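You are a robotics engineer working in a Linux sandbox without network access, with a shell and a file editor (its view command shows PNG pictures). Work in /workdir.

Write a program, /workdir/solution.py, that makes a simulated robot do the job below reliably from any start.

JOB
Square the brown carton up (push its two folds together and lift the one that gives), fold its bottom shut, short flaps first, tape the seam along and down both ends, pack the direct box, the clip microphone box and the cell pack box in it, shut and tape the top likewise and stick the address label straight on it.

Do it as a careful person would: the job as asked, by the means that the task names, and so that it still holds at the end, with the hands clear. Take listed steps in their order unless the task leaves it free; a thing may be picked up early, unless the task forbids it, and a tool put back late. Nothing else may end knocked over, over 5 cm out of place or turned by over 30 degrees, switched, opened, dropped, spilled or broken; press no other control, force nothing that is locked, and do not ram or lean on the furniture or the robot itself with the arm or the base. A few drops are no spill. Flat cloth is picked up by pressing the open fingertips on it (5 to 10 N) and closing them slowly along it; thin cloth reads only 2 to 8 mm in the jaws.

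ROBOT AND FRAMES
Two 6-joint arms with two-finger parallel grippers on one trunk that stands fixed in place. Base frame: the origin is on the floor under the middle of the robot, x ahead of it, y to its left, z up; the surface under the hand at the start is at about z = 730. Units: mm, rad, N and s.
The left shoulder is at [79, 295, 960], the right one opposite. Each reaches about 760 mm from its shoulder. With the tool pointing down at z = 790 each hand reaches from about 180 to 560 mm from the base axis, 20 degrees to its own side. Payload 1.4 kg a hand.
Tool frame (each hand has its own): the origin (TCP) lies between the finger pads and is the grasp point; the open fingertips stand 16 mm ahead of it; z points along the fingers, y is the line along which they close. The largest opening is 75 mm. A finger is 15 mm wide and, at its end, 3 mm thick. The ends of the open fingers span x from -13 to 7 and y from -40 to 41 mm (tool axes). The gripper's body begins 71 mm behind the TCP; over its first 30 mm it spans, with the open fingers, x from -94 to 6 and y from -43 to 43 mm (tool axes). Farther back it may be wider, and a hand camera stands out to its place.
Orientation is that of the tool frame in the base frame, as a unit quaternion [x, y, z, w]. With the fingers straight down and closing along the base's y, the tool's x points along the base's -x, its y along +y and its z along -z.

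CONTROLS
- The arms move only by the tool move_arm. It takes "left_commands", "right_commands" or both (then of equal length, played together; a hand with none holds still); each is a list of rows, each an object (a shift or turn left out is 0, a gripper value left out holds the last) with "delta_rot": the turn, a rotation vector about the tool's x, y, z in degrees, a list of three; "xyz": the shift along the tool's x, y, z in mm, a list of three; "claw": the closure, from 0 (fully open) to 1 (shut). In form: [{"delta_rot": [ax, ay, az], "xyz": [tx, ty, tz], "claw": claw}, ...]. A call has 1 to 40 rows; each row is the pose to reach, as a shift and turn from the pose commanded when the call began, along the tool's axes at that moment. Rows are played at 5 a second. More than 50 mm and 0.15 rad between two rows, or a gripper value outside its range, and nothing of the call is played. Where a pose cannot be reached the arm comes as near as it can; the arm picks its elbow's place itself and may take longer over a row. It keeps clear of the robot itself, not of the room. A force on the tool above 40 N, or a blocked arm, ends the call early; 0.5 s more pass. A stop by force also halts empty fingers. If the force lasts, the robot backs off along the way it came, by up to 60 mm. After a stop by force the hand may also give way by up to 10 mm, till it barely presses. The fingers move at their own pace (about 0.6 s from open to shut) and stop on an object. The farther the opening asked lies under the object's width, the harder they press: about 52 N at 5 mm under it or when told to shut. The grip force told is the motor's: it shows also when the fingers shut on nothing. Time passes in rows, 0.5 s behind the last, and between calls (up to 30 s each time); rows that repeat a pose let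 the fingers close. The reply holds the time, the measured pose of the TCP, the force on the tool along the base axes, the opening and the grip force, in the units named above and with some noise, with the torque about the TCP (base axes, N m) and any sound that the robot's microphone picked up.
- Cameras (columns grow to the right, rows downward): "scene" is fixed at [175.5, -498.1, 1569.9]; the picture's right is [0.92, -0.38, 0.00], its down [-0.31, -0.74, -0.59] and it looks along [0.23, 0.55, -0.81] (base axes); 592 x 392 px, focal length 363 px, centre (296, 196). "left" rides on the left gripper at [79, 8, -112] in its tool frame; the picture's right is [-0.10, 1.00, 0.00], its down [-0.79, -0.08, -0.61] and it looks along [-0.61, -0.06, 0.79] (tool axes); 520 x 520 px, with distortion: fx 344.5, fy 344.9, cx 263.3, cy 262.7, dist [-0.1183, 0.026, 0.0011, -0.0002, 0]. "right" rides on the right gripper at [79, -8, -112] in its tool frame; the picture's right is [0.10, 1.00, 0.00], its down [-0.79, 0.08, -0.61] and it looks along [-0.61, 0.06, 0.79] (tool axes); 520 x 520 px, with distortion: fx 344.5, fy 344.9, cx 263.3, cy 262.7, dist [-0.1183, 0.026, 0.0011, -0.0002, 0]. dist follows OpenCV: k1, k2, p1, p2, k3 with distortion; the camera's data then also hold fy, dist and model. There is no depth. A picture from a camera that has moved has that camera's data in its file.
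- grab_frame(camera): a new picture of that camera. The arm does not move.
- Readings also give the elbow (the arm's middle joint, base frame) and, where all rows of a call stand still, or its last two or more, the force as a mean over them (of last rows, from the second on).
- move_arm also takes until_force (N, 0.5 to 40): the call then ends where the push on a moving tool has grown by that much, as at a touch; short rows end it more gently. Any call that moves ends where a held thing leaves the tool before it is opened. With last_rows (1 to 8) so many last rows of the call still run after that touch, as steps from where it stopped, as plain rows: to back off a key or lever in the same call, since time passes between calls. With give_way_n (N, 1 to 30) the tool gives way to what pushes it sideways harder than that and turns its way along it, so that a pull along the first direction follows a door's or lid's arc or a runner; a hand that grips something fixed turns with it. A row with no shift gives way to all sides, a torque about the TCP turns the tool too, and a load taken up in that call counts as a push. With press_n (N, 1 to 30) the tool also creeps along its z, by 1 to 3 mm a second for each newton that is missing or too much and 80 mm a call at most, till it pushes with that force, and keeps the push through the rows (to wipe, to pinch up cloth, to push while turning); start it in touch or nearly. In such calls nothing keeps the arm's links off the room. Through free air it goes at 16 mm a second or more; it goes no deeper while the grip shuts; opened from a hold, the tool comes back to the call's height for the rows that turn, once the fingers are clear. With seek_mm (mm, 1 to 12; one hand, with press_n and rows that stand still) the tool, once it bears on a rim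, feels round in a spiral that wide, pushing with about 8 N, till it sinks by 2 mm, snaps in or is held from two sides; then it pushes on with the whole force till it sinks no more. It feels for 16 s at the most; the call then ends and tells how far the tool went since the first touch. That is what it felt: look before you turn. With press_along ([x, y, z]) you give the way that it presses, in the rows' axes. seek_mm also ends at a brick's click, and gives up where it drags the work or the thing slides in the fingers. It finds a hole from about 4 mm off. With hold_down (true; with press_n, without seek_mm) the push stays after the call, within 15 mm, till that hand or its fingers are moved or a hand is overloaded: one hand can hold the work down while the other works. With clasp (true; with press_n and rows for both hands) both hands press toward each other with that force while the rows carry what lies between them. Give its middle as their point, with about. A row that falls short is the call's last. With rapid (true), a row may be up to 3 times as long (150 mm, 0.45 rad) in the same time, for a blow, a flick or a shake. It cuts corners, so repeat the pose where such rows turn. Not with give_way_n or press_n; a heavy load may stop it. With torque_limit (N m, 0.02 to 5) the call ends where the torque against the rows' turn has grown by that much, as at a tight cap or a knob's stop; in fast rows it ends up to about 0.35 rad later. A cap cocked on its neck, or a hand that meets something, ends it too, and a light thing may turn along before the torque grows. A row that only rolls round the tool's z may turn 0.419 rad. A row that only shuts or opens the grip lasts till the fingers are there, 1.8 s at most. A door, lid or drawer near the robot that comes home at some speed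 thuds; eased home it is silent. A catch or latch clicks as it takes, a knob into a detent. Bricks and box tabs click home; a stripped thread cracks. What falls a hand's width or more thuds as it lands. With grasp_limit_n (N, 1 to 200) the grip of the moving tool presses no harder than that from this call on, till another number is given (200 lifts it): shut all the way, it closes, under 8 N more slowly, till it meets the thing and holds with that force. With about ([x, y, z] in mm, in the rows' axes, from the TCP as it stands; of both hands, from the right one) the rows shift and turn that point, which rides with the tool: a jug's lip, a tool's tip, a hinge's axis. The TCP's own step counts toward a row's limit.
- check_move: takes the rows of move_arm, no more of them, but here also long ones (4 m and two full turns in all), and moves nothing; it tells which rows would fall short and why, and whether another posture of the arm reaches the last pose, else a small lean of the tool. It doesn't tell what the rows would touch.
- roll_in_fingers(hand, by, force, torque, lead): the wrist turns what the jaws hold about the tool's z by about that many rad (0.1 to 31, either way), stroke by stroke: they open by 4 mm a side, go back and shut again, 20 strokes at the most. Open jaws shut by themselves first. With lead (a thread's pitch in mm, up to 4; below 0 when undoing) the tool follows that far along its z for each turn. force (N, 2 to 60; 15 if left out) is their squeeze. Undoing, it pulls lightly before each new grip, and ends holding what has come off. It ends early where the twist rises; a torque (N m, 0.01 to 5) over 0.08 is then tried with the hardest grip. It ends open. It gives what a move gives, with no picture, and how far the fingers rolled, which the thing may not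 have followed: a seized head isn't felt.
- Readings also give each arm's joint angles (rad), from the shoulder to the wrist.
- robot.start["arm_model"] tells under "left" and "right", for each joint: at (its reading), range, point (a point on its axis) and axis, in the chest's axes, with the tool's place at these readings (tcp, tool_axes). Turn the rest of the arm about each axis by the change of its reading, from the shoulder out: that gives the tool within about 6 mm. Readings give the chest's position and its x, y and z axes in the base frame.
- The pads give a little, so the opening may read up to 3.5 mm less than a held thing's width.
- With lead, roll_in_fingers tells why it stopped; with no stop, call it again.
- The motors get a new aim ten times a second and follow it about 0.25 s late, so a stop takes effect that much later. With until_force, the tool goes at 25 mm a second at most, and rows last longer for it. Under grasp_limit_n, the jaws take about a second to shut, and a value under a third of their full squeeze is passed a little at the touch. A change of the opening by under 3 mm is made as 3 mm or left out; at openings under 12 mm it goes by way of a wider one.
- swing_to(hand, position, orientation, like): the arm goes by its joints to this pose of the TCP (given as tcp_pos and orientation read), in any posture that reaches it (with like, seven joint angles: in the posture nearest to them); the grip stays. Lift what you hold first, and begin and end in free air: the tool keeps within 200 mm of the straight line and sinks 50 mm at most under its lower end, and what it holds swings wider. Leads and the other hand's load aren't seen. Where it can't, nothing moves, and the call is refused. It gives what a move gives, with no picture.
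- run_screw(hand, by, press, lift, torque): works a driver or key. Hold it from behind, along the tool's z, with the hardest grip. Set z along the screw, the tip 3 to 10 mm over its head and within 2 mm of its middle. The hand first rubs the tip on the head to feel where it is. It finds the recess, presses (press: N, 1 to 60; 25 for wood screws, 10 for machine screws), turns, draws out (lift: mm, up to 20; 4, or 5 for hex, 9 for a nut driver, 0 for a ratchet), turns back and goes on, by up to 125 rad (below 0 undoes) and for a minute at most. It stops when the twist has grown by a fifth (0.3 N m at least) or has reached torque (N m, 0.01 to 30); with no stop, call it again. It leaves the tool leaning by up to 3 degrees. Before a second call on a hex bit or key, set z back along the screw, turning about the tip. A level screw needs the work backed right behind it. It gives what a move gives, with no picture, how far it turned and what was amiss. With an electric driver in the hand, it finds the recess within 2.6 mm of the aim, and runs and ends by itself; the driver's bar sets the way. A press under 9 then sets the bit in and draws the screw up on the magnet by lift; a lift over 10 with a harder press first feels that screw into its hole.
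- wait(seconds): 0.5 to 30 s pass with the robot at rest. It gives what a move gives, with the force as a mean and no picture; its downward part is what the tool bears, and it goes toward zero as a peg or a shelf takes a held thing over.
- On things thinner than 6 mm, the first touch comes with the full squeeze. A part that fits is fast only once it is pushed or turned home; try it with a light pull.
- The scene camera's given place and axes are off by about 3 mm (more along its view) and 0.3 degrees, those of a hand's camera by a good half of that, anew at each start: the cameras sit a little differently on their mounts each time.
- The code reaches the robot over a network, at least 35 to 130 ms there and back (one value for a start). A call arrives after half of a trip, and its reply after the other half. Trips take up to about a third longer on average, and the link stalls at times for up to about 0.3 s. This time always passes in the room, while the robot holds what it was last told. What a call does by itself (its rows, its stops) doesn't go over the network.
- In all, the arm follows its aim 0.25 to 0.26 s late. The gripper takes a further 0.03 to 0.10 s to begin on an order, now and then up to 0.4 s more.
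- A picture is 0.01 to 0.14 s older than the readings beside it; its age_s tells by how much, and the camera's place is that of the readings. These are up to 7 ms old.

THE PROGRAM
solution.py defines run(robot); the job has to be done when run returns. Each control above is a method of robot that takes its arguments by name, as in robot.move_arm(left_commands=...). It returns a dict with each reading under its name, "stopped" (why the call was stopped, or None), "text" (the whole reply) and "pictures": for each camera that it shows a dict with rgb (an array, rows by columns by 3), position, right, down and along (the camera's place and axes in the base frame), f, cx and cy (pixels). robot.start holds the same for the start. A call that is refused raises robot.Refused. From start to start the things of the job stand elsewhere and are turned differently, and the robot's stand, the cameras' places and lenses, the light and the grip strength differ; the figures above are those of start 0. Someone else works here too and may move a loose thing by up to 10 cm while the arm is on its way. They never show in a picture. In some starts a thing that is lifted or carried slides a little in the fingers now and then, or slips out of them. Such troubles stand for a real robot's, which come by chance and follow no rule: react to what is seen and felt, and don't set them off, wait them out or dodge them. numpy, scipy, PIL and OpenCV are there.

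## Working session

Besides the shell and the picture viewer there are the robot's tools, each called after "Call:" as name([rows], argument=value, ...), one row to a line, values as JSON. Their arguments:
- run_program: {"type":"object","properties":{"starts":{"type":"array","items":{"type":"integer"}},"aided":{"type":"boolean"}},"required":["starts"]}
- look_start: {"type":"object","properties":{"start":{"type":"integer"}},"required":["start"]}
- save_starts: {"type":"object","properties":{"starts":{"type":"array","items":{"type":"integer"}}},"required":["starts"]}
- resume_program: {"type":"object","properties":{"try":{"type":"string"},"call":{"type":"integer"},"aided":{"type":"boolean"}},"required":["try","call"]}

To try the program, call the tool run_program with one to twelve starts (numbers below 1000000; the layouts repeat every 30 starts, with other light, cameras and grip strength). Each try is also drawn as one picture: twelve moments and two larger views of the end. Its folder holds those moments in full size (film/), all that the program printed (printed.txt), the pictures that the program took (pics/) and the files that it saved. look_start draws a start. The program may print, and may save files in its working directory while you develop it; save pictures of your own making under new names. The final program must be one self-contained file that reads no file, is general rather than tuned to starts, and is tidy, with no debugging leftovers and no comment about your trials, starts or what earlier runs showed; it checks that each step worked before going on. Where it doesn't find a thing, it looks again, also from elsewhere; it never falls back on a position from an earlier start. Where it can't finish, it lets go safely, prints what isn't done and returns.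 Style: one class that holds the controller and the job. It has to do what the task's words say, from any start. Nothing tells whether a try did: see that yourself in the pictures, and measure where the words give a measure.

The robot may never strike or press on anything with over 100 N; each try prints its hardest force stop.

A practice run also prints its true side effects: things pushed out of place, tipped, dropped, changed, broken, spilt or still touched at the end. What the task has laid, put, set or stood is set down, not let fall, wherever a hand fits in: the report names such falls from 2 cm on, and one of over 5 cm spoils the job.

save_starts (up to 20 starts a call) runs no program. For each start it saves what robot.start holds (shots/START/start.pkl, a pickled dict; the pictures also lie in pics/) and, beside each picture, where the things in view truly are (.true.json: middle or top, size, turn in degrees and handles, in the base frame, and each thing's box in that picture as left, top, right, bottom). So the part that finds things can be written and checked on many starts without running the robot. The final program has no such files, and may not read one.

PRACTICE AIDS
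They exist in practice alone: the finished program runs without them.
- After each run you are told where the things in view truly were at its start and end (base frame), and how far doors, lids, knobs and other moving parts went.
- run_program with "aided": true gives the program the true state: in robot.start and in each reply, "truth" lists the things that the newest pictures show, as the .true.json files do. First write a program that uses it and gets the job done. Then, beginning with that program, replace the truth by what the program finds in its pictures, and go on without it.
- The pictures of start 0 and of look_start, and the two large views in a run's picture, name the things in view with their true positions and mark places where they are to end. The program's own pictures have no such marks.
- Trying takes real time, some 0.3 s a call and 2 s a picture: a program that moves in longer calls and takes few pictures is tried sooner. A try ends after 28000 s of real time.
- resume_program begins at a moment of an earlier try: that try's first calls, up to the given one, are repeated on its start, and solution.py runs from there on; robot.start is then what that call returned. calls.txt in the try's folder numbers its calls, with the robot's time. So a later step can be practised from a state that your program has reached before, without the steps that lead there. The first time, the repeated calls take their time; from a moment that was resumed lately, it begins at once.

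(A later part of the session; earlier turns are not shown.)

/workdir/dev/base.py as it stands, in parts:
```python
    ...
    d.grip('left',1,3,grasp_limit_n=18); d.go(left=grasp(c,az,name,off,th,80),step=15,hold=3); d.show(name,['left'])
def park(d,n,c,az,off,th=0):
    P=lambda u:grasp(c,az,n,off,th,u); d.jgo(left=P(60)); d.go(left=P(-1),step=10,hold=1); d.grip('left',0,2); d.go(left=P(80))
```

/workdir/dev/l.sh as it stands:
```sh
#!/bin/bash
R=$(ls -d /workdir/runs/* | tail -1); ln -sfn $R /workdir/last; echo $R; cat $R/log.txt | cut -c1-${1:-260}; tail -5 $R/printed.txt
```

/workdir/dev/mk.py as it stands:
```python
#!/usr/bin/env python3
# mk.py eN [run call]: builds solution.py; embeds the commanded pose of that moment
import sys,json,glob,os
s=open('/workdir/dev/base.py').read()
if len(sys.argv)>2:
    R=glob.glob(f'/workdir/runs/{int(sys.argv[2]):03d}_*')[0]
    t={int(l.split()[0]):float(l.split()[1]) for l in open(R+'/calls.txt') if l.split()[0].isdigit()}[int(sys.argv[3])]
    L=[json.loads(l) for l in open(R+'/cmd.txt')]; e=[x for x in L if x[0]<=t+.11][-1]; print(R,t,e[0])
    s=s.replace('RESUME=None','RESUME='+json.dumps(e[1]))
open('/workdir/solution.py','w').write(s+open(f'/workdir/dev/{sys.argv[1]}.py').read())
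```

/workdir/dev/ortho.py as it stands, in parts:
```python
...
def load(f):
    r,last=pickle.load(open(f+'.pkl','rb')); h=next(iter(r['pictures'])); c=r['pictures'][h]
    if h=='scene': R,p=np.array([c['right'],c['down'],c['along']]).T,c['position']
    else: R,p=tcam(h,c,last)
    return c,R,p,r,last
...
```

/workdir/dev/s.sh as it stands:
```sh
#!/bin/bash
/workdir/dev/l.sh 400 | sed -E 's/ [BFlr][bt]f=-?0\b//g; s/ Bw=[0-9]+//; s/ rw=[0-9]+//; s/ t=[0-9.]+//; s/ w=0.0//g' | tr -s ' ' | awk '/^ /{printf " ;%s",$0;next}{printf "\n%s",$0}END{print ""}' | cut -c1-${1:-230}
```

```bash
cd /workdir && ls runs/059_start16 runs/059_start16/pics runs/059_start16/film; cat dev/e32.py; cat runs/058_start16/log.txt | cut -c1-200 | head -30
```

```text
runs/059_start16:
calls.txt
cmd.txt
film
film.png
log.txt
pics
printed.txt
solution.py
stiff.pkl

runs/059_start16/film:
00_463s.png
01_463s.png
02_463s.png
03_466s.png
04_466s.png
05_466s.png
06_466s.png
07_466s.png
08_466s.png
09_466s.png
10_466s.png
11_466s.png

runs/059_start16/pics:
379_left.json
379_left.png
381_scene.json
381_scene.png
DIM={'direct box':(100,50,36),'clip microphone box':(110,44,32),'cell pack box':(52,62,30)}
def grasp(c,az,name,off,th,up=0):
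    """az: azimuth of the camera side; tip 12 below the top"""
    R=rz(az-90)@rx(th)@rz(-90)@DOWN
    return tip(c+rz(az)@A(off,0,0)+A(0,0,DIM[name][2]-14+up),R,(-1.5,0,16))
def pick(d,name,off,th,az=None):
    t=d.truth[name]; c=A(*t['centre'][:2],730); y=t['yaw']+(90 if name[1]=='e' else 0)
    az=max((y,y+180),key=lambda a:tmargin('left',*grasp(c,a,name,off,th))) if az is None else az
    w=DIM[name][1]
    d.jgo(left=grasp(c,az,name,off,th,70),claw={'left':max(0,1-(w+16)/75)}); d.go(left=grasp(c,az,name,off,th),step=15,hold=2); f0=d.F('left')
    d.grip('left',1,3,grasp_limit_n=18); d.go(left=grasp(c,az,name,off,th,80),step=15,hold=3); d.show(name,['left'])
def put(d,name,c,az,off,th,high=195):
    w=DIM[name][1]
    p,R=grasp(c,az,name,off,th,0); hi=(A(c[0],c[1]+off,965),rx(-th-8)@R); d.jgo(left=(A(350,230,965),hi[1])); d.go(left=hi,hold=1); d.pic('left',name[:2]+'0_l'); d.go(left=grasp(c,az,name,off,th,95))
    r=d.go(left=grasp(c,az,name,off,th,12),step=15,hold=2); d.snap(name[:2]+'1',('scene','left'),['left']); d.go(left=grasp(c,az,name,off,th,-1),step=5,hold=2)
    d.grip('left',1-(w+8)/75,3); d.snap(name[:2]+'2',('scene',),['left']); print(d.truth[name]['centre'],d.truth[name]['yaw'])
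def up(d):
    d.rel('left',A(0,0,90 if d.cmd['left'][0][2]<790 else 60)); p=d.cmd['left'][0]; d.go(left=(A(p[0],p[1],945),rx(-10)@rz(-90)@DOWN)); d.jgo(left=(A(350,230,945),rx(-10)@rz(-90)@DOWN))
def run(robot):
    d=Dev(robot); d.jgo(left=(A(330,300,980),DOWN)); d.pic('scene')
    n='clip microphone box'; pick(d,n,45,0,141); P=lambda u:grasp(A(340,310,730),100,n,45,0,u); d.go(left=P(40)); d.go(left=P(-1),step=8,hold=1); d.grip('left',.15,2); d.go(left=P(80))
    slide(d,A(415,35,0),0); d.jgo(right=(A(330,-340,990),DOWN)); c,Y=stand(d); d.snap('s'); az=90+yawof(Y); f=A(c[0],c[1],738)
    n='direct box'; pick(d,n,38,10); put(d,n,f+Y@A(-5,-20,0),az,38,10)
    def N(x,z,lean): return tip(f+Y@A(x,15,z),Y@ry(lean)@rx(10)@rz(-90)@DOWN,(-1.5,0,16))
    d.go(left=N(-3,55,0)); d.grip('left',1,2); d.go(left=N(30,50,-12)); d.go(left=N(30,24,-12),step=10); d.go(left=N(-16,24,8),step=10,hold=1); d.snap('n',('scene','left'),['left']); print(d.truth[n]['centre'],d.truth[n]['yaw'])
    d.go(left=N(0,50,0)); up(d)
    c,Y=stand(d); az=90+yawof(Y); f=A(c[0],c[1],738)
    n='clip microphone box'; pick(d,n,44,10); put(d,n,f+Y@A(13,-26,0),az,44,10); up(d)
    c,Y=stand(d); az=90+yawof(Y); f=A(c[0],c[1],738)
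    n='cell pack box'; pick(d,n,-10,25); put(d,n,f+Y@A(0,65,0),az,-10,25); up(d)
    d.jgo(left=HOME['left']); d.snap('e')
    for n in DIM: print(d.truth[n]['centre'],d.truth[n]['yaw'],d.truth[n].get('tilt'))
clip microphone box n=6 t=474.0 | l p=[392 309 844] e=[-1  1  0] er=0.2 F=[ 0  0 -2] w=43.0
s n=21 t=496.5 | l p=[341 142 962] e=[ 0  2 -2] er=0.3 F=[ 1 -1 -1] w=75.0 | r p=[ 329 -339  991] e=[-1  1  1] er=0.3 F=[-2 -0 -1] w=75.0
    Bbf=90 Btf=1 Bw=91 Fbf=90 Ftf=-1 lbf=90 ltf=0 lw=89 rtf=0 C[417  36 782.] U[0.01 1   0  ] H[-0 -0  1.]
direct box n=26 t=506.1 | l p=[448 324 846] e=[-0 -0 -2] er=0.2 F=[-0 -0 -4] w=49.8
di1 n=31 t=513.9 | l p=[412  53 787] e=[-0 -1 -1] er=0.6 F=[ 1 -1 -2] w=49.8
    Bbf=90 Btf=1 Bw=91 Fbf=90 Ftf=-1 lbf=90 ltf=0 lw=89 rbf=90 rw=89 C[417  36 782.] U[ 0.01  1   -0  ] H[0 0 1.]
EXTRA {'the left forearm leant on something, up to 4 N': ''}
EXTRA {'the left forearm leant on something, up to 5 N': ''}
di2 n=35 t=516.9 | l p=[414  53 777] e=[ 2 -0  2] er=0.6 F=[-1  1  1] w=58.0
    Bbf=90 Btf=1 Bw=91 Fbf=90 Ftf=-1 lbf=90 ltf=0 lw=89 rbf=90 rw=89 C[417  36 782.] U[ 0.01  1   -0  ] H[0 0 1.]
[414.0, 19.0, 755.0] 90.0
EXTRA {'the left forearm leant on something, up to 7 N': ''}
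n n=41 t=526.1 | l p=[409  48 782] e=[ 6 -3  4] er=1.9 F=[ 2 -2  3] w=0.0
    Bbf=90 Btf=1 Bw=91 Fbf=90 Ftf=-1 lbf=90 ltf=0 lw=89 rbf=90 rw=89 C[417  36 782.] U[ 0  1 -0.] H[0 0 1.]
[388.0, 11.0, 755.0] 106.0
EXTRA {'the left forearm leant on something, up to 7 N': ''}
clip microphone box n=52 t=539.7 | l p=[334 353 843] e=[ 1  1 -1] er=0.2 F=[ 1 -0 -2] w=43.0
cl1 n=57 t=546.9 | l p=[432  55 786] e=[2 3 2] er=0.6 F=[0 1 1] w=43.0
    Bbf=90 Btf=1 Bw=91 Fbf=90 Ftf=-1 lbf=90 ltf=0 lw=89 rbf=90 rtf=-1 rw=89 C[417  36 782.] U[0 1 0.] H[ 0 -0  1.]
EXTRA {'the left forearm leant on something, up to 8 N': ''}
EXTRA {'the left forearm leant on something, up to 11 N': ''}
cl2 n=61 t=550.0 | l p=[436  49 775] e=[ 7 -3  4] er=2.3 F=[-1  0  2] w=51.8
    Bbf=90 Btf=1 Bw=91 Fbf=90 Ftf=-1 lbf=90 ltf=0 lw=89 rbf=90 rw=89 C[418  35 784.] U[0.01 1   0.01] H[ 0   -0.01  1  ]
[439.0, -4.0, 754.0] -90.0
EXTRA {'the left forearm leant on something, up to 11 N': ''}
STOP stopped in row 8 (left hand): the force on the tool passed its limit at 58 N (the readings
STOP stopped in row 4 (left hand): the force on the tool passed its limit at 58 N (the readings
cell pack box n=70 t=566.7 | l p=[548 161 846] e=[8 2 4] er=2.8 F=[4 1 6] w=0.0
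EXTRA {'the left forearm leant on something, up to 21 N': ''}
ce1 n=75 t=574.8 | l p=[423  74 790] e=[  4 -11   9] er=3.4 F=[-4  2 10] w=0.0
```

View /workdir/runs/059_start16/film.png

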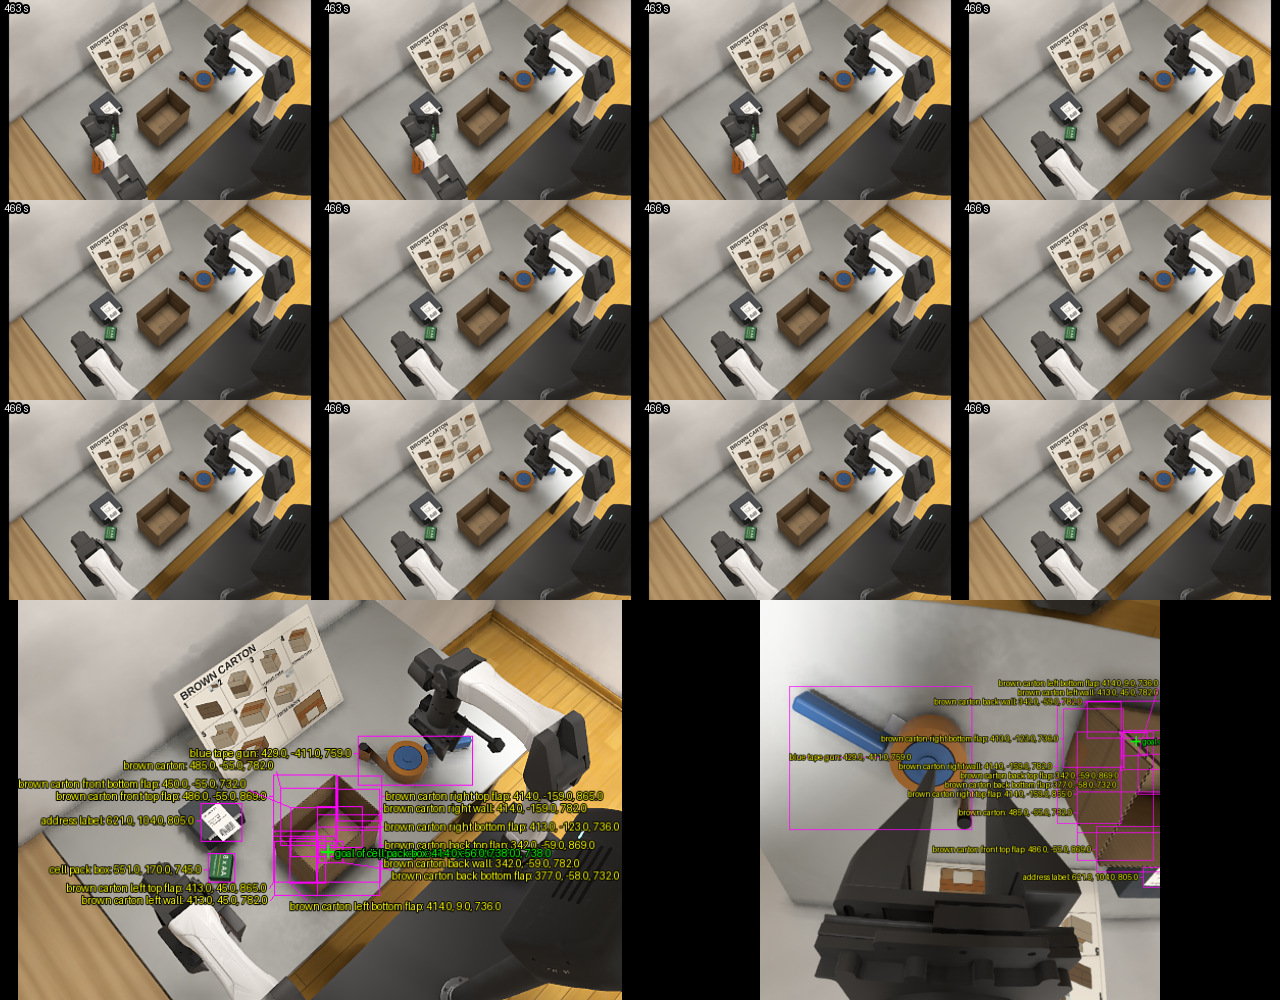

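```bash
cd /workdir && sed -i "s/d=Dev(robot); d.jgo(left=(A(330,300,980),DOWN)); d.pic('scene')/d=Dev(robot); d.pic('scene'); d.pic('left'); d.jgo(left=(A(330,300,980),DOWN)); d.pic('scene'); d.pic('left'); d.jgo(left=(A(480,300,980),ry(-15)@DOWN)); d.pic('left'); d.pic('scene'); print({k:(v['centre'],v['yaw']) for k,v in d.truth.items() if 'box' in k})/" dev/e33.py && sed -i "s/def park(d,n,c,az,off,th=0):/def park(d,n,c,az,off,th=0):\n    d.truth[n]=dict(centre=c,yaw=az-(90 if n[1]=='e' else 0))/" dev/base.py && python3 dev/mk.py e33 57 324
```

```text
/workdir/runs/057_start16 463.0 463.0
```

Call:
resume_program(try="057_start16", call=324, aided=true)

```text
start 16: the program crashed; ended at 620 s after 99 calls; force stops 1, the hardest at 53 N; side effects: post left top is still touched; post is still touched; post back is still touched; picture: runs/060_start16/film.png
truly, at the start (base frame, mm): brown carton middle [438.0, -86.0, 732.0], turned -90.0 degrees; direct box middle [439.0, 210.0, 748.0], turned 133.0 degrees; brown carton inside top [393.0, -86.0, 803.0], turned -90.0 degrees; clip microphone box middle [405.0, 83.0, 746.0], turned -1.0 degrees; cell pack box middle [526.0, 56.0, 745.0], turned -176.0 degrees; address label middle [621.0, 104.0, 805.0], turned -90.0 degrees; brown carton front bottom flap middle [352.0, -86.0, 732.0], turned to 0.0 degrees (shut 90.0, open 0.0); brown carton left bottom flap middle [356.0, -56.0, 738.0], turned to 0.0 degrees (shut 90.0, open 0.0); brown carton back bottom flap middle [352.0, -226.0, 741.0], turned to 0.0 degrees (shut 90.0, open 0.0); brown carton left wall middle [438.0, -56.0, 738.0], turned to 2.0 degrees (shut 90.0, open 0.0); brown carton back wall middle [438.0, -226.0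, 741.0], turned to 178.0 degrees (shut 90.0, open 0.0); brown carton left top flap middle [520.0, -56.0, 738.0], turned to 0.0 degrees (shut 90.0, open 0.0); brown carton front top flap middle [524.0, -86.0, 732.0], turned to 0.0 degrees (shut 90.0, open 0.0); brown carton back top flap middle [524.0, -226.0, 741.0], turned to 0.0 degrees (shut 90.0, open 0.0); blue tape gun middle [462.0, -472.0, 759.0], turned 10.0 degrees; label feeder middle [659.0, 104.0, 767.0], turned -90.0 degrees
truly, at the end (base frame, mm): brown carton middle [302.0, 496.0, 1010.0], turned 11.0 degrees; direct box middle [339.0, 397.0, 976.0], turned -168.0 degrees; clip microphone box middle [332.0, 456.0, 977.0], turned 12.0 degrees; cell pack box middle [553.0, 168.0, 745.0], turned 135.0 degrees; address label middle [621.0, 104.0, 805.0], turned -90.0 degrees; brown carton left wall middle [216.0, 406.0, 1012.0], turned to 89.0 degrees (shut 90.0, open 0.0); brown carton back bottom flap middle [321.0, 393.0, 954.0], turned to 90.1 degrees (shut 90.0, open 0.0); brown carton back wall middle [331.0, 356.0, 1003.0], turned to 90.9 degrees (shut 90.0, open 0.0); brown carton back top flap middle [336.0, 353.0, 1089.0], turned to 1.1 degrees (shut 90.0, open 0.0); brown carton right bottom flap middle [378.0, 440.0, 956.0], turned to 89.8 degrees (shut 90.0, open 0.0); brown carton front top flap middle [307.0, 493.0, 1096.0], turned to 1.0 degrees (shut 90.0, open 0.0); brown carton right wall middle [416.0, 445.0, 1002.0], turned to 89.0 degrees (shut 90.0, open 0.0); brown carton right top flap middle [441.0, 447.0, 1076.0], turned to -36.9 degrees (shut 90.0, open 0.0); blue tape gun middle [429.0, -411.0, 759.0], turned 60.0 degrees
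truly, parts that move: brown carton front bottom flap turns from 90 (shut) to 0 (open) degrees: 0 at the start, 0 to 90.2 on the way, 90.1 at the end; brown carton left bottom flap turns from 90 (shut) to 0 (open) degrees: 0 at the start, 0 to 89.9 on the way, 89.8 at the end; brown carton back bottom flap turns from 90 (shut) to 0 (open) degrees: 0 at the start, 0 to 90.3 on the way, 90.1 at the end; brown carton left wall turns from 90 (shut) to 0 (open) degrees: 2 at the start, 2 to 89 on the way, 89 at the end; brown carton back wall turns from 90 (shut) to 0 (open) degrees: 178 at the start, 90.9 to 178 on the way, 90.9 at the end; brown carton left top flap turns from 90 (shut) to 0 (open) degrees: 0 at the start, -73.3 to 0 on the way, -37.6 at the end; brown carton front top flap turns from 90 (shut) to 0 (open) degrees: 0 at the start, -0.9 to 1.4 on the way, 1 at the end; brown carton back top flap turns from 90 (shut) to 0 (open) degrees: 0 at the start, 0 to 1.2 on the way, 1.1 at the end
Traceback (most recent call last):
  File "solution.py", line 319, in run
    slide(d,A(445,-110,0),6); d.snap('f')
    ~~~~~^^^^^^^^^^^^^^^^^^^
  File "solution.py", line 274, in slide
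    d.jgo(**S(c,yaw,0,18,130),claw={'left':0,'right':0}); d.go(**S(c,yaw,0,15)); d.go(**S(c,yaw,0,3),step=10); d.go(**S(c,yaw,F),step=6,hold=1)
            ~^^^^^^^^^^^^^^^^
  File "solution.py", line 272, in S
    n=rz(yaw)@A(0,-SIDE[h],0); o[h]=push(h,strad(h,p,52,42,104+out-.35*F,yaw),(p-n*104,n*F))
                                    ~~~~^^^^^^^^^^^^^^^^^^^^^^^^^^^^^^^^^^^^^^^^^^^^^^^^^^^^
  File "solution.py", line 189, in push
    if q is None: raise Exception(f'unreachable {h} {pose[0]}')
                  ^^^^^^^^^^^^^^^^^^^^^^^^^^^^^^^^^^^^^^^^^^^^^
Exception: unreachable left [405.04 518.61 963.59]
```

```bash
cd /workdir && dev/s.sh
```

```text
/workdir/runs/060_start16
{'direct box': ([476.0, 301.0, 748.0], 141.0), 'clip microphone box': ([429.0, 279.0, 746.0], -39.0), 'cell pack box': ([551.0, 170.0, 745.0], 134.0)}
clip microphone box n=12 | l p=[391 310 847] e=[-2 2 -0] er=0.5 F=[ 1 -0 -1] w=43.0
cell pack box n=20 | l p=[549 168 844] e=[ 1 1 -1] er=0.1 F=[-1 0 -1]
o n=38 | l p=[417 223 838] e=[-2 -4 7] er=2.7 F=[-2 -1 4] w=51.2 | r p=[ 413 -148 837] e=[-1 6 6] er=2.3 F=[0 1 5] w=51.0 ; Bbf=90 Btf=1 Ftf=-1 lbf=90 ltf=-73 lw=89 rbf=90 rtf=-74 C[416 37 782.] U[0.02 1 0 ] H[ 0 -0 1.]
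s n=43 ; Bbf=90 Btf=1 Fbf=90 Ftf=-1 lbf=90 ltf=-36 lw=89 rtf=-37 C[416 37 782.] U[0.02 1 0 ] H[ 0 -0 1.]
direct box n=48 | l p=[453 320 848] e=[-1 0 -3] er=0.2 F=[-0 0 -3] w=49.8
di1 n=52 | l p=[408 41 790] e=[-2 2 -1] er=0.4 F=[-2 1 -2] w=49.8
di2 n=54 | l p=[409 40 780] e=[-0 1 0] er=0.6 F=[-2 2 0] w=58.0 ; Bbf=90 Btf=1 Fbf=90 Ftf=-1 lbf=90 ltf=-36 lw=89 rbf=90 rtf=-37 C[416 37 782.] U[0.02 1 0 ] H[ 0 -0 1.]
[408.0, 13.0, 755.0] 89.0
n n=60 | l p=[405 26 780] e=[4 0 1] er=1.2 F=[ 3 -2 -0] ; Bbf=90 Btf=1 Fbf=90 Ftf=-1 lbf=90 ltf=-36 lw=89 rbf=90 rtf=-37 C[416 37 782.] U[0.02 1 0 ] H[ 0 -0 1.]
[378.0, 13.0, 755.0] 90.0
clip microphone box n=70 | l p=[323 362 847] e=[-2 1 -0] er=0.4 F=[ 0 -0 -1] w=43.0
cl1 n=74 | l p=[434 40 786] e=[-0 1 -0] er=0.5 F=[-1 1 0] w=43.0
cl2 n=76 | l p=[434 39 776] e=[0 1 0] er=0.3 F=[-1 1 0] w=51.9 ; Bbf=90 Btf=1 Fbf=90 Ftf=-1 lbf=90 ltf=-36 lw=89 rbf=90 rtf=-37 C[416 37 782.] U[0.02 1 0 ] H[ 0 -0 1.]
[438.0, 10.0, 753.0] -91.0
STOP stopped in row 4 (left hand): the force on the tool passed its limit at 53 N (the readings
cell pack box n=86 | l p=[545 167 842] e=[-2 5 -3] er=1.2 F=[-3 3 2]
ce1 n=90 | l p=[414 91 781] e=[-3 -2 -4] er=1.0 F=[0 0 1]
EXTRA {'the left forearm leant on something, up to 5 N': ''}
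ce2 n=92 | l p=[416 88 770] e=[-1 -5 -4] er=1.2 F=[ 2 -2 2] w=65.2 ; Bbf=90 Btf=1 Ftf=1 lbf=90 ltf=-36 lw=89 rbf=90 rtf=-37 C[405 7 782.] U[0.32 0.95 0 ] H[ 0 -0 1.]
[553.0, 168.0, 745.0] 135.0
EXTRA {'the left forearm leant on something, up to 5 N': ''}
EXTRA {'the left forearm leant on something, up to 9 N': ''}
e n=97 | l p=[246 398 996] e=[-4 -2 -4] er=1.8 F=[ 1 1 -4] w=66.4 | r p=[ 330 -337 990] e=[-0 3 0] er=0.4 F=[ 1 -1 0] w=50.7 ; Bbf=90 Btf=1 Ftf=1 lbf=90 lw=89 rbf=90 rtf=-37 C[ 316 426 1007.] U[-0.98 -0.19 0.05] H[ 0.06 -0.03 1 ]
[339.0, 397.0, 976.0] -168.0 3
[332.0, 456.0, 977.0] 12.0 3
[553.0, 168.0, 745.0] 135.0 0 ; ~~~~^^^^^^^^^^^^^^^^^^^^^^^^^^^^^^^^^^^^^^^^^^^^^^^^^^^^ ; File "solution.py", line 189, in push ; if q is None: raise Exception(f'unreachable {h} {pose[0]}') ; ^^^^^^^^^^^^^^^^^^^^^^^^^^^^^^^^^^^^^
Exception: unreachable left [405.04 518.61 963.59]
```

View /workdir/runs/060_start16/film.png

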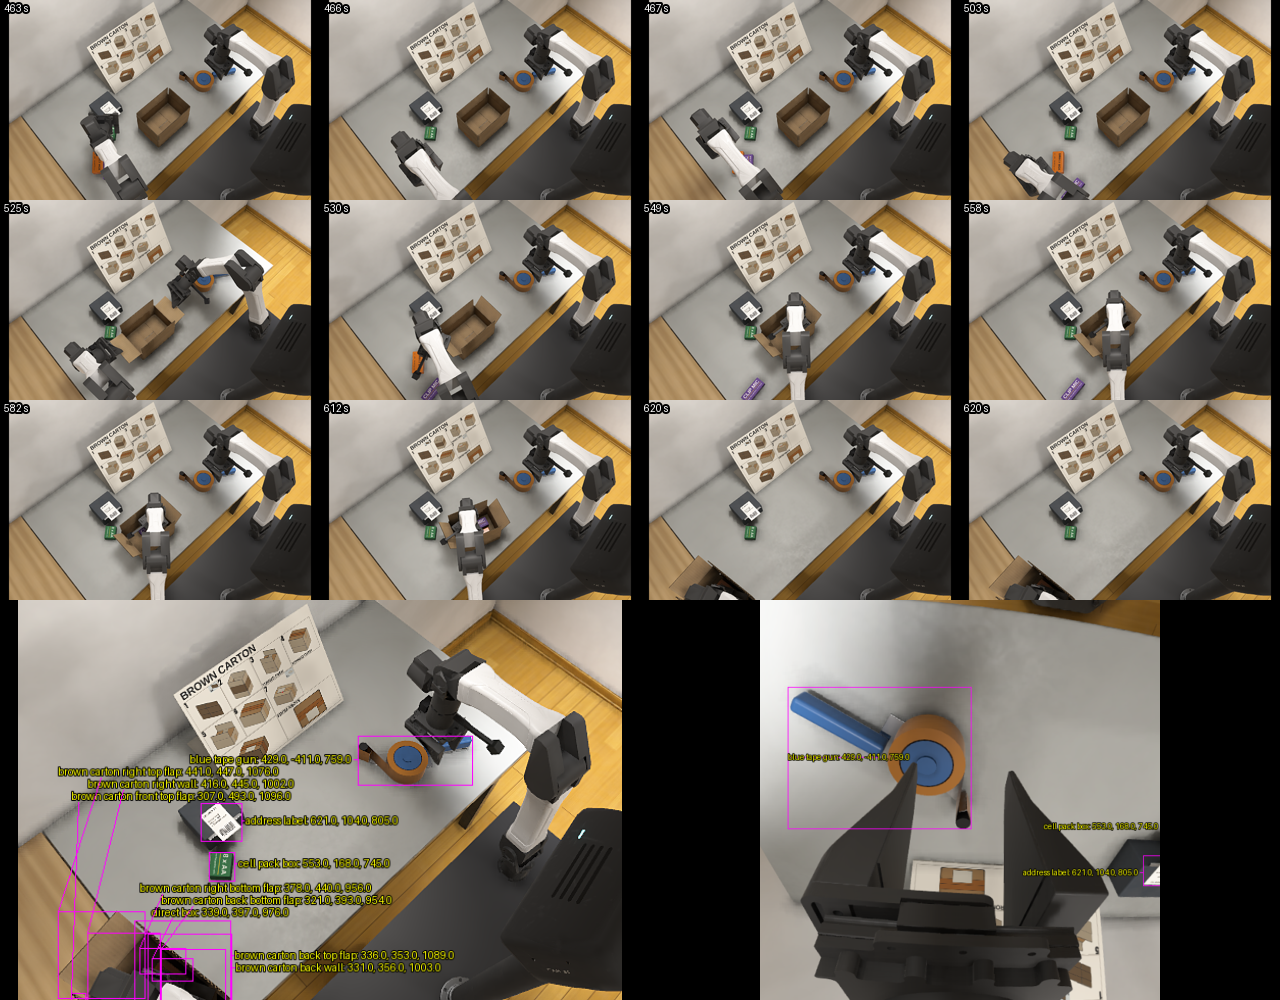

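```bash
cd /workdir && cat dev/caps.py && sed -n 1,12p runs/060_start16/calls.txt | cut -c1-200; awk '$1>=335 && $1<=346' runs/060_start16/calls.txt | cut -c1-220
```

```text
import sys; sys.path.insert(0,'/workdir/dev')
from base import *
def seg(a,b,ra,rb=None,n=6):
    t=np.linspace(0,1,n)[:,None]; rb=ra if rb is None else rb
    return np.hstack([np.asarray(a,float)*(1-t)+np.asarray(b,float)*t,ra*(1-t)+rb*t])
def handballs(h,w=0):
    return np.vstack([seg((-1,0,10),(-1,0,-60),6,16,5),seg((-1,0,10),(-80,0,-65),6,16,6),seg((-44,-30,-85),(-44,30,-85),30,n=3),seg((-80,-30,-80),(-80,30,-80),16,n=3),seg((-8,-30,-80),(-8,30,-80),16,n=3),
      seg((-44,0,-100),(-44,0,-166),38,n=3),seg((0,0,-110),CAMP[h],15,26,4)])
def balls(h,q):
    P,X,p,R=frames(h,q); H=handballs(h); H=np.hstack([p+H[:,:3]@R.T,H[:,3:]])
    return np.vstack([seg(P[0]-A(0,0,50),P[1],48,n=2),seg(P[1],P[2],36,40,7),seg(P[2],P[3],42,36,7),seg(P[3],P[4],36,38,3),H])
GB=np.vstack([[[38+30*np.cos(t),8+30*np.sin(t),0,28] for t in np.arange(8)*np.pi/4],seg((-140,-17,0),(-20,-17,0),18,n=7),seg((60,-30,0),(130,-38,0),28,n=4)])
def gunballs(roller,Rg): return np.hstack([roller+(GB[:,:3]-ROLLER)@Rg.T,GB[:,3:]])
def dist(a,b): return (np.linalg.norm(a[:,None,:3]-b[None,:,:3],axis=2)-a[:,3:]-b[:,3]).min()
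def jm(q):
    if q is None: return -1
    m=np.minimum(q-LO,HI-q); m[2]=min(m[2],q[2]-0.40); return m.min()
1 2.2 s move_arm
2 3.5 s move_arm
3 7.8 s move_arm
4 9.3 s move_arm
5 11.1 s move_arm
6 12.2 s move_arm
7 15.4 s move_arm
8 16.7 s move_arm
9 16.8 s grab_frame
10 18.6 s move_arm
11 19.6 s move_arm
12 21.3 s move_arm
335 473.4 s move_arm
336 475.7 s move_arm
337 477.5 s move_arm
338 479.6 s move_arm
339 480.8 s move_arm
340 481.9 s move_arm
341 485.9 s move_arm
342 487.8 s move_arm
343 493.8 s move_arm
344 496.1 s move_arm
345 498.3 s move_arm
346 500.4 s move_arm
```

```bash
cd /workdir; python3 - <<'E'
import json,glob
for f in sorted(glob.glob('shots/16/pics/*.true.json'))[:3]:
    T=json.load(open(f))
    T=T if isinstance(T,list) else T.get('things',T)
    for t in T:
        if 'box' in t['name'] or 'label' in t['name']: print(f[-20:],{k:v for k,v in t.items() if k!='box'})
E
awk '$1>=364 && $1<=372' runs/060_start16/calls.txt; tail -n +1 dev/e19.py dev/e21.py dev/e20.py dev/e22.py dev/e23.py dev/e24.py dev/e27.py dev/e29.py
```

```text
s/000_left.true.json {'name': 'direct box', 'centre': [439.0, 210.0, 748.0], 'size': [100.0, 50.0, 36.0], 'yaw': 133.0, 'tilt': 0, 'foot_top_z': [730.0, 766.0]}
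s/000_left.true.json {'name': 'clip microphone box', 'centre': [405.0, 83.0, 746.0], 'size': [110.0, 44.0, 32.0], 'yaw': -1.0, 'tilt': 0, 'foot_top_z': [730.0, 762.0]}
s/000_left.true.json {'name': 'cell pack box', 'centre': [526.0, 56.0, 745.0], 'size': [62.0, 52.0, 30.0], 'yaw': -176.0, 'tilt': 0, 'foot_top_z': [730.0, 760.0]}
s/000_left.true.json {'name': 'address label', 'centre': [621.0, 104.0, 805.0], 'size': [56.0, 90.0, 0.0], 'yaw': -90.0, 'tilt': 0, 'foot_top_z': [804.0, 806.0]}
s/000_left.true.json {'name': 'label feeder', 'centre': [659.0, 104.0, 767.0], 'size': [120.0, 118.0, 75.0], 'yaw': -90.0, 'tilt': 0, 'foot_top_z': [730.0, 805.0]}
/000_right.true.json {'name': 'direct box', 'centre': [439.0, 210.0, 748.0], 'size': [100.0, 50.0, 36.0], 'yaw': 133.0, 'tilt': 0, 'foot_top_z': [730.0, 766.0]}
/000_right.true.json {'name': 'clip microphone box', 'centre': [405.0, 83.0, 746.0], 'size': [110.0, 44.0, 32.0], 'yaw': -1.0, 'tilt': 0, 'foot_top_z': [730.0, 762.0]}
/000_right.true.json {'name': 'cell pack box', 'centre': [526.0, 56.0, 745.0], 'size': [62.0, 52.0, 30.0], 'yaw': -176.0, 'tilt': 0, 'foot_top_z': [730.0, 760.0]}
/000_right.true.json {'name': 'address label', 'centre': [621.0, 104.0, 805.0], 'size': [56.0, 90.0, 0.0], 'yaw': -90.0, 'tilt': 0, 'foot_top_z': [804.0, 806.0]}
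/000_right.true.json {'name': 'label feeder', 'centre': [659.0, 104.0, 767.0], 'size': [120.0, 118.0, 75.0], 'yaw': -90.0, 'tilt': 0, 'foot_top_z': [730.0, 805.0]}
/000_scene.true.json {'name': 'direct box', 'centre': [439.0, 210.0, 748.0], 'size': [100.0, 50.0, 36.0], 'yaw': 133.0, 'tilt': 0, 'foot_top_z': [730.0, 766.0]}
/000_scene.true.json {'name': 'clip microphone box', 'centre': [405.0, 83.0, 746.0], 'size': [110.0, 44.0, 32.0], 'yaw': -1.0, 'tilt': 0, 'foot_top_z': [730.0, 762.0]}
/000_scene.true.json {'name': 'cell pack box', 'centre': [526.0, 56.0, 745.0], 'size': [62.0, 52.0, 30.0], 'yaw': -176.0, 'tilt': 0, 'foot_top_z': [730.0, 760.0]}
/000_scene.true.json {'name': 'address label', 'centre': [621.0, 104.0, 805.0], 'size': [56.0, 90.0, 0.0], 'yaw': -90.0, 'tilt': 0, 'foot_top_z': [804.0, 806.0]}
/000_scene.true.json {'name': 'label feeder', 'centre': [659.0, 104.0, 767.0], 'size': [120.0, 118.0, 75.0], 'yaw': -90.0, 'tilt': 0, 'foot_top_z': [730.0, 805.0]}
364 526.6 s move_arm
365 527.8 s move_arm
366 530.1 s move_arm
367 530.2 s grab_frame
368 530.2 s grab_frame
369 531.6 s move_arm
370 533.5 s move_arm
371 535.9 s move_arm
372 538.2 s move_arm
==> dev/e19.py <==
def run(robot):
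    d=Dev(robot)
    d.grip('right',.6,3); p,R=d.cmd['right']; d.go(right=(p+A(0,0,45),ry(-20)@R)); d.go(right=(A(470,-270,1010),ry(-25)@R)); d.jgo(right=(A(440,-255,985),side('right',50)),claw={'right':1})
    c,Y=stand(d); d.snap('s',hands=['right'])
    def S(h,a,F=0,r=56,out=0):
        s=SIDE[h]; t=np.radians(a); al=A(0,-s*np.sin(t),np.cos(t)); n=A(0,s*np.cos(t),np.sin(t))
        p=c+Y@(A(0,s*102,47)+al*r+n*(2+out)); R=Y@side(h,np.interp(a,(0,90,135),(52,45,36)))
        return push(h,tip(p,R,(np.interp(a,(35,60),(-9,6)),0,16)),(p,-Y@n*F))
    d.jgo(left=S('left',0,0,110,60),claw={'left':1}); d.go(**{h:S(h,0,0,56,25) for h in SIDE}); d.go(**{h:S(h,0,0,56,2) for h in SIDE},step=8,hold=1); d.snap('a')
    a=0
    for top in(45,90,120,135):
        d.path(**{h:[S(h,b,min(5,1+b/4)) for b in np.linspace(a,top,7)[1:]] for h in SIDE},step=10,hold=2); d.snap(f'f{top}'); a=top
        if top>=120:
            a=65; d.path(**{h:[S(h,b,0) for b in np.linspace(top,a,7)[1:]] for h in SIDE},step=10,hold=2); d.snap(f'g{top}')
    d.go(**{h:(d.cmd[h][0]+A(0,SIDE[h]*60,60),d.cmd[h][1]) for h in SIDE}); d.snap('h')

==> dev/e21.py <==
def run(robot):
    d=Dev(robot); c,Y=stand(d)
    def S(h,a,F=0,r=56,out=0):
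        s=SIDE[h]; t=np.radians(a); al=A(0,-s*np.sin(t),np.cos(t)); n=A(0,s*np.cos(t),np.sin(t))
        p=c+Y@(A(0,s*102,47)+al*r+n*(2+out)); R=Y@side(h,np.interp(a,(0,90,135,160),(52,45,36,25)))
        return push(h,tip(p,R,(np.interp(a,(35,60),(-9,6)),0,16)),(p,-Y@n*F))
    d.go(**{h:S(h,60) for h in SIDE})
    for k,(top,w) in enumerate(((133,0),(133,25),(133,0),(150,0))):
        d.path(**{h:[S(h,b,4) for b in np.linspace(70,top,7)] for h in SIDE},step=10,hold=2)
        if w: d.wait(w)
        d.snap(f'f{k}',hands=())
        d.path(**{h:[S(h,b,0) for b in np.linspace(top,60,7)[1:]] for h in SIDE},step=30,hold=0); d.snap(f'g{k}',hands=())
        d.wait(10); d.snap(f'h{k}',hands=())

==> dev/e20.py <==
def run(robot):
    d=Dev(robot); c,Y=stand(d)
    def Lg(h,a,F=0,r=56,out=0,up=0):
        s=SIDE[h]; t=np.radians(a); al=A(-s*np.sin(t),0,np.cos(t)); n=A(s*np.cos(t),0,np.sin(t))
        p=c+Y@(A(s*72,s*4,51+up)+al*r+n*(2+out+5*np.cos(t))); R=Y@side(h,52,8)
        return push(h,tip(p,R,(6*np.sin(t),0,16)),(p,-Y@n*F))
    d.go(**{h:(d.cmd[h][0]+A(0,SIDE[h]*50,65),d.cmd[h][1]) for h in SIDE})
    d.go(**{h:(d.cmd[h][0]+Y@A(SIDE[h]*100,0,0),Lg(h,0)[1]) for h in SIDE}); d.go(**{h:Lg(h,0,0,56,18) for h in SIDE}); d.go(**{h:Lg(h,0,0,56,2) for h in SIDE},step=8,hold=1); d.snap('a')
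    a=0
    for top in(30,45,60,80,90,100):
        d.path(**{h:[Lg(h,b,min(6,1+b/4)) for b in np.linspace(a,top,4)[1:]] for h in SIDE},step=10,hold=2); d.snap(f'f{top}'); a=top
        if abs(d.F('right')).max()>11: return
    d.path(**{h:[Lg(h,b,0) for b in np.linspace(a,35,7)[1:]] for h in SIDE},step=10,hold=2); d.snap('g')
    d.go(**{h:(d.cmd[h][0]+A(0,SIDE[h]*80,40),d.cmd[h][1]) for h in SIDE}); d.snap('h')

==> dev/e22.py <==
def run(robot):
    d=Dev(robot); c,Y=stand(d)
    d.go(**{h:tip(c+Y@A(SIDE[h]*28,SIDE[h]*15,110),side(h,52,8)) for h in SIDE},step=10)
    d.go(**{h:tip(c+Y@A(0,SIDE[h]*110,125),side(h,52,8)) for h in SIDE}); d.snap('a',hands=())
    d.jgo(right=(A(400,-400,950),DOWN))
    takegun(d); d.snap('b',hands=['right']); gshow(d)
    c,Y=stand(d)
    def H(a,F=0,r=52,up=0):
        t=np.radians(a); p=c+Y@A(0,80,51+r*np.cos(t)+2*np.sin(t)+up); w=2*(72-r*np.sin(t))
        return push('left',tip(p,Y@side('left',45,0),(6,0,16)),(p,A(0,0,-F))),1-w/75
    d.go(left=H(48,0,52,25)[0],claw={'left':H(48)[1]})
    S=[H(a,np.interp(a,(45,90),(0,10))) for a in np.linspace(45,90,10)]
    d.play({'left':[s[0] for s in S]+[S[-1][0]]*2},{'left':[s[1] for s in S]+[S[-1][1]]*2}); d.snap('c',('scene','left'))
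    psi=90+np.degrees(np.arctan2(Y[1,0],Y[0,0]))
    d.jgo(right=gun(c+Y@A(0,-230,40),gunR(psi,75))); d.go(right=gun(c+Y@A(0,-140,0),gunR(psi,90)),hold=2); d.snap('d',('scene','left','right')); gshow(d)

==> dev/e23.py <==
def run(robot):
    d=Dev(robot); c,Y=stand(d); psi=90+np.degrees(np.arctan2(Y[1,0],Y[0,0]))
    def P(y,z,al,Fy=0,Fz=0): return gun(c+Y@A(4,y,55+z),gunR(psi,al),Y@A(0,Fy,Fz))
    def S(n): d.snap(n,('scene',),['right']); gshow(d)
    d.go(right=P(-118,-50,90),step=6,hold=1); d.go(right=P(-116,-50,90,5),step=4,hold=3); S('a')
    d.go(right=P(-116,-25,90,5),step=5,hold=1); S('b')
    d.go(right=P(-116,-2,88,5),step=5,hold=1); S('c')
    d.path(right=[P(-104-12*np.cos(t),12*np.sin(t),88-8*t,5*np.cos(t),-6*np.sin(t)) for t in np.linspace(0,np.pi/2,6)],step=6,hold=1); S('d')
    d.go(right=P(-50,12,70,2,-8),step=6,hold=1); S('e'); d.pic('left','e_l')
    d.go(right=P(-50,50,70),step=6,hold=1); S('f'); d.pic('left','f_l')

==> dev/e24.py <==
def run(robot):
    d=Dev(robot); c,Y=stand(d)
    d.go(**{h:tip(c+Y@A(SIDE[h]*28,SIDE[h]*15,110),side(h,52,8)) for h in SIDE},step=10)
    d.go(**{h:tip(c+Y@A(0,SIDE[h]*110,125),side(h,52,8)) for h in SIDE}); d.snap('a',hands=())
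    d.jgo(right=(A(400,-400,950),DOWN))
    takegun(d); d.snap('b',hands=['right']); gshow(d)
    c,Y=stand(d)
    def H(a,F=0,r=52,up=0):
        t=np.radians(a); p=c+Y@A(0,80,51+r*np.cos(t)+2*np.sin(t)+up); w=2*(72-r*np.sin(t))
        return push('left',tip(p,Y@side('left',45,0),(6,0,16)),(p,A(0,0,-F))),1-w/75
    d.go(left=H(48,0,52,25)[0],claw={'left':H(48)[1]})
    S=[H(a,np.interp(a,(45,90),(0,10))) for a in np.linspace(45,90,10)]
    d.play({'left':[s[0] for s in S]+[S[-1][0]]*2},{'left':[s[1] for s in S]+[S[-1][1]]*2}); d.snap('c',('scene','left'))
    psi=90+np.degrees(np.arctan2(Y[1,0],Y[0,0]))
    d.jgo(right=gun(c+Y@A(0,-230,40),gunR(psi,75))); d.go(right=gun(c+Y@A(0,-140,0),gunR(psi,90)),hold=2); d.snap('d',('scene','left','right')); gshow(d)
    def P(y,z,al,Fy=0,Fz=0): return gun(c+Y@A(4,y,55+z),gunR(psi,al),Y@A(0,Fy,Fz))
    def S(n): d.snap(n,('scene',),['right']); gshow(d)
    d.go(right=P(-118,-50,90),step=6,hold=1); d.go(right=P(-116,-50,90,5),step=4,hold=3); S('a')
    d.go(right=P(-116,-25,90,5),step=5,hold=1); S('b')
    d.go(right=P(-116,-2,88,5),step=5,hold=1); S('c')
    d.path(right=[P(-104-12*np.cos(t),12*np.sin(t),88-8*t,5*np.cos(t),-6*np.sin(t)) for t in np.linspace(0,np.pi/2,6)],step=6,hold=1); S('d')
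    d.go(right=P(-50,12,70,2,-8),step=6,hold=1); S('e'); d.pic('left','e_l')
    d.go(right=P(-50,50,70),step=6,hold=1); S('f'); d.pic('left','f_l')

==> dev/e27.py <==
def run(robot):
    d=Dev(robot); t=Tape(d)
    t.to(-116,-2,88,1); t.to(-116,8,86); t.to(-106,20,82); t.to(-86,18,76,n=2)
    t.to(-86,12,75,1,-2); t.to(-84,12,75,1,-5); t.to(-80,12,73,1,-7)
    for y in(-60,-40): t.to(y,12,70,1,-7)
    d.rel('left',A(0,15,50),step=8)
    d.rel('left',A(0,100,30)); R=rz(-55)@ry(-45)@rz(45)@DOWN; d.jgo(left=(A(380,380,1130),rz(0)@ry(-55)@DOWN))
    for y in(-10,20,50,75,88): t.to(y,12,np.interp(y,(-40,75),(70,3)),1,-7,tag='d')
    p=t.top+t.Y@A(10,-45,0)
    d.jgo(left=tip(p+A(60,120,200),rz(-25)@ry(-55)@rz(45)@DOWN),claw={'left':1}); d.snap('e',hands=['left'])
    d.jgo(left=tip(p+A(10,0,60),R)); d.go(left=tip(p+A(0,0,8),R)); d.go(left=push('left',tip(p+A(0,0,2),R),(p,A(0,0,-12))),step=5,hold=1); d.snap('f',('scene','left'),hands=['left'])
    t.to(94,13,3,1); t.to(108,14,3,1); t.to(119,6,3); t.to(120,-12,3,tag='g'); t.to(116,-12,3,-2); t.to(116,-14,3,-5,tag='h')
    for z in(-25,-40,-55): t.to(116,z,3,-5,tag='i')
    t.to(119,-55,3,tag='j')
    d.go(left=tip(p+A(10,0,60),R)); d.jgo(left=tip(p+A(60,120,200),rz(-25)@ry(-55)@rz(45)@DOWN)); d.jgo(left=(A(330,420,1130),rz(15)@ry(-55)@DOWN))
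    for al in(25,45,60): t.to(120,-55,al,tag=f'k{al}')
    for y in(126,134,145,160): t.to(y,-55,62,tag=f'l{y}')
    d.rel('right',A(0,20,120)); d.jgo(right=gun(A(440,-330,930),gunR(90,60))); d.snap('m',hands=())
    d.jgo(left=look('left',t.c+A(0,104,10),240,side('left',25,15)),claw={'left':0}); d.snap('n',('left',),hands=())

==> dev/e29.py <==
def flip(d,c,h0,w0,name,F=11,x1=440,y1=-80):
    """quarter turn away from the robot; h0 = height of the clasp point, w0 = its distance to the far edge"""
    def S(p,phi,F,out=0,yaw=0):
        o={}
        for h in SIDE:
            ph=phi if h=='right' else -20+(58-phi)*.8; n=rz(yaw)@A(0,-SIDE[h],0)
            P=clasp(h,p,ph,35,104+out-.35*F,yaw); o[h]=push(h,P,(p-n*104,n*F))
        return o
    cl={h:1-55/75 for h in SIDE}
    d.jgo(**S(c+A(0,0,110),25,0,25),claw=cl); d.go(**S(c,58,0,20)); d.go(**S(c,58,0,2),step=8); d.go(**S(c,58,F),step=6,hold=1); d.snap(name+'a')
    L=[]
    for a in np.linspace(0,90,13):
        t=np.radians(a); p=c+(A(x1,y1,0)-c)*a/90; p[2]=730+h0*np.cos(t)+w0*np.sin(t)+7
        L.append(S(p,58-a,F,0,-12*a/90))
    for k in(0,4,8):
        d.path(**{h:[l[h] for l in L[k:k+5]] for h in SIDE},step=12,hold=1); d.snap(f'{name}{k}')
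    p[2]=730+w0; d.go(**S(p,-32,F,0,-12),step=5,hold=1); d.go(**S(p,-32,0,0,-12),step=6); d.go(**S(p,-32,0,25,-12),step=10); d.snap(name+'b',hands=())
    d.go(**S(p+A(0,0,40),20,0,30,-12))
    d.go(**S(p,20,0,2,-12)); d.go(**S(p,20,F,0,-12),step=6); d.go(**S(p+A(0,0,4),20,F,0,0),step=10,hold=1); d.go(**S(p,20,0,0,0),step=6); d.go(**S(p,20,0,25,0)); d.snap(name+'c',hands=())
def run(robot):
    d=Dev(robot)
    d.jgo(right=gun(A(440,20,960),gunR(90,45))); d.jgo(right=gun(A(440,-330,950),gunR(90,60)))
    y2=radial('right',A(410,-480,0))+88; c2=A(410,-480,0)-rz(y2)@G1[0]
    W=lambda P,cc,y:push('right',P,(A(cc[0],cc[1],759)+rz(y)@A(25,0,0),A(0,0,3.5)))
    d.jgo(right=W(lying(c2,y2,G2,120),c2,y2)); d.go(right=W(lying(c2,y2,G2,10),c2,y2),step=15); d.go(right=lying(c2,y2,G2,-3),step=5,hold=1); d.grip('right',.1,3); d.go(right=lying(c2,y2,G2,120)); d.jgo(right=(A(300,-400,980),DOWN)); d.snap('o',hands=()); print(c2,y2,d.truth['blue tape gun']['centre'],d.truth['blue tape gun']['yaw'])
    c=carton(d)[0]; flip(d,c,121,74,'f')
    d.pic('scene'); c=carton(d)[0]; flip(d,c,74,55,'g')
```

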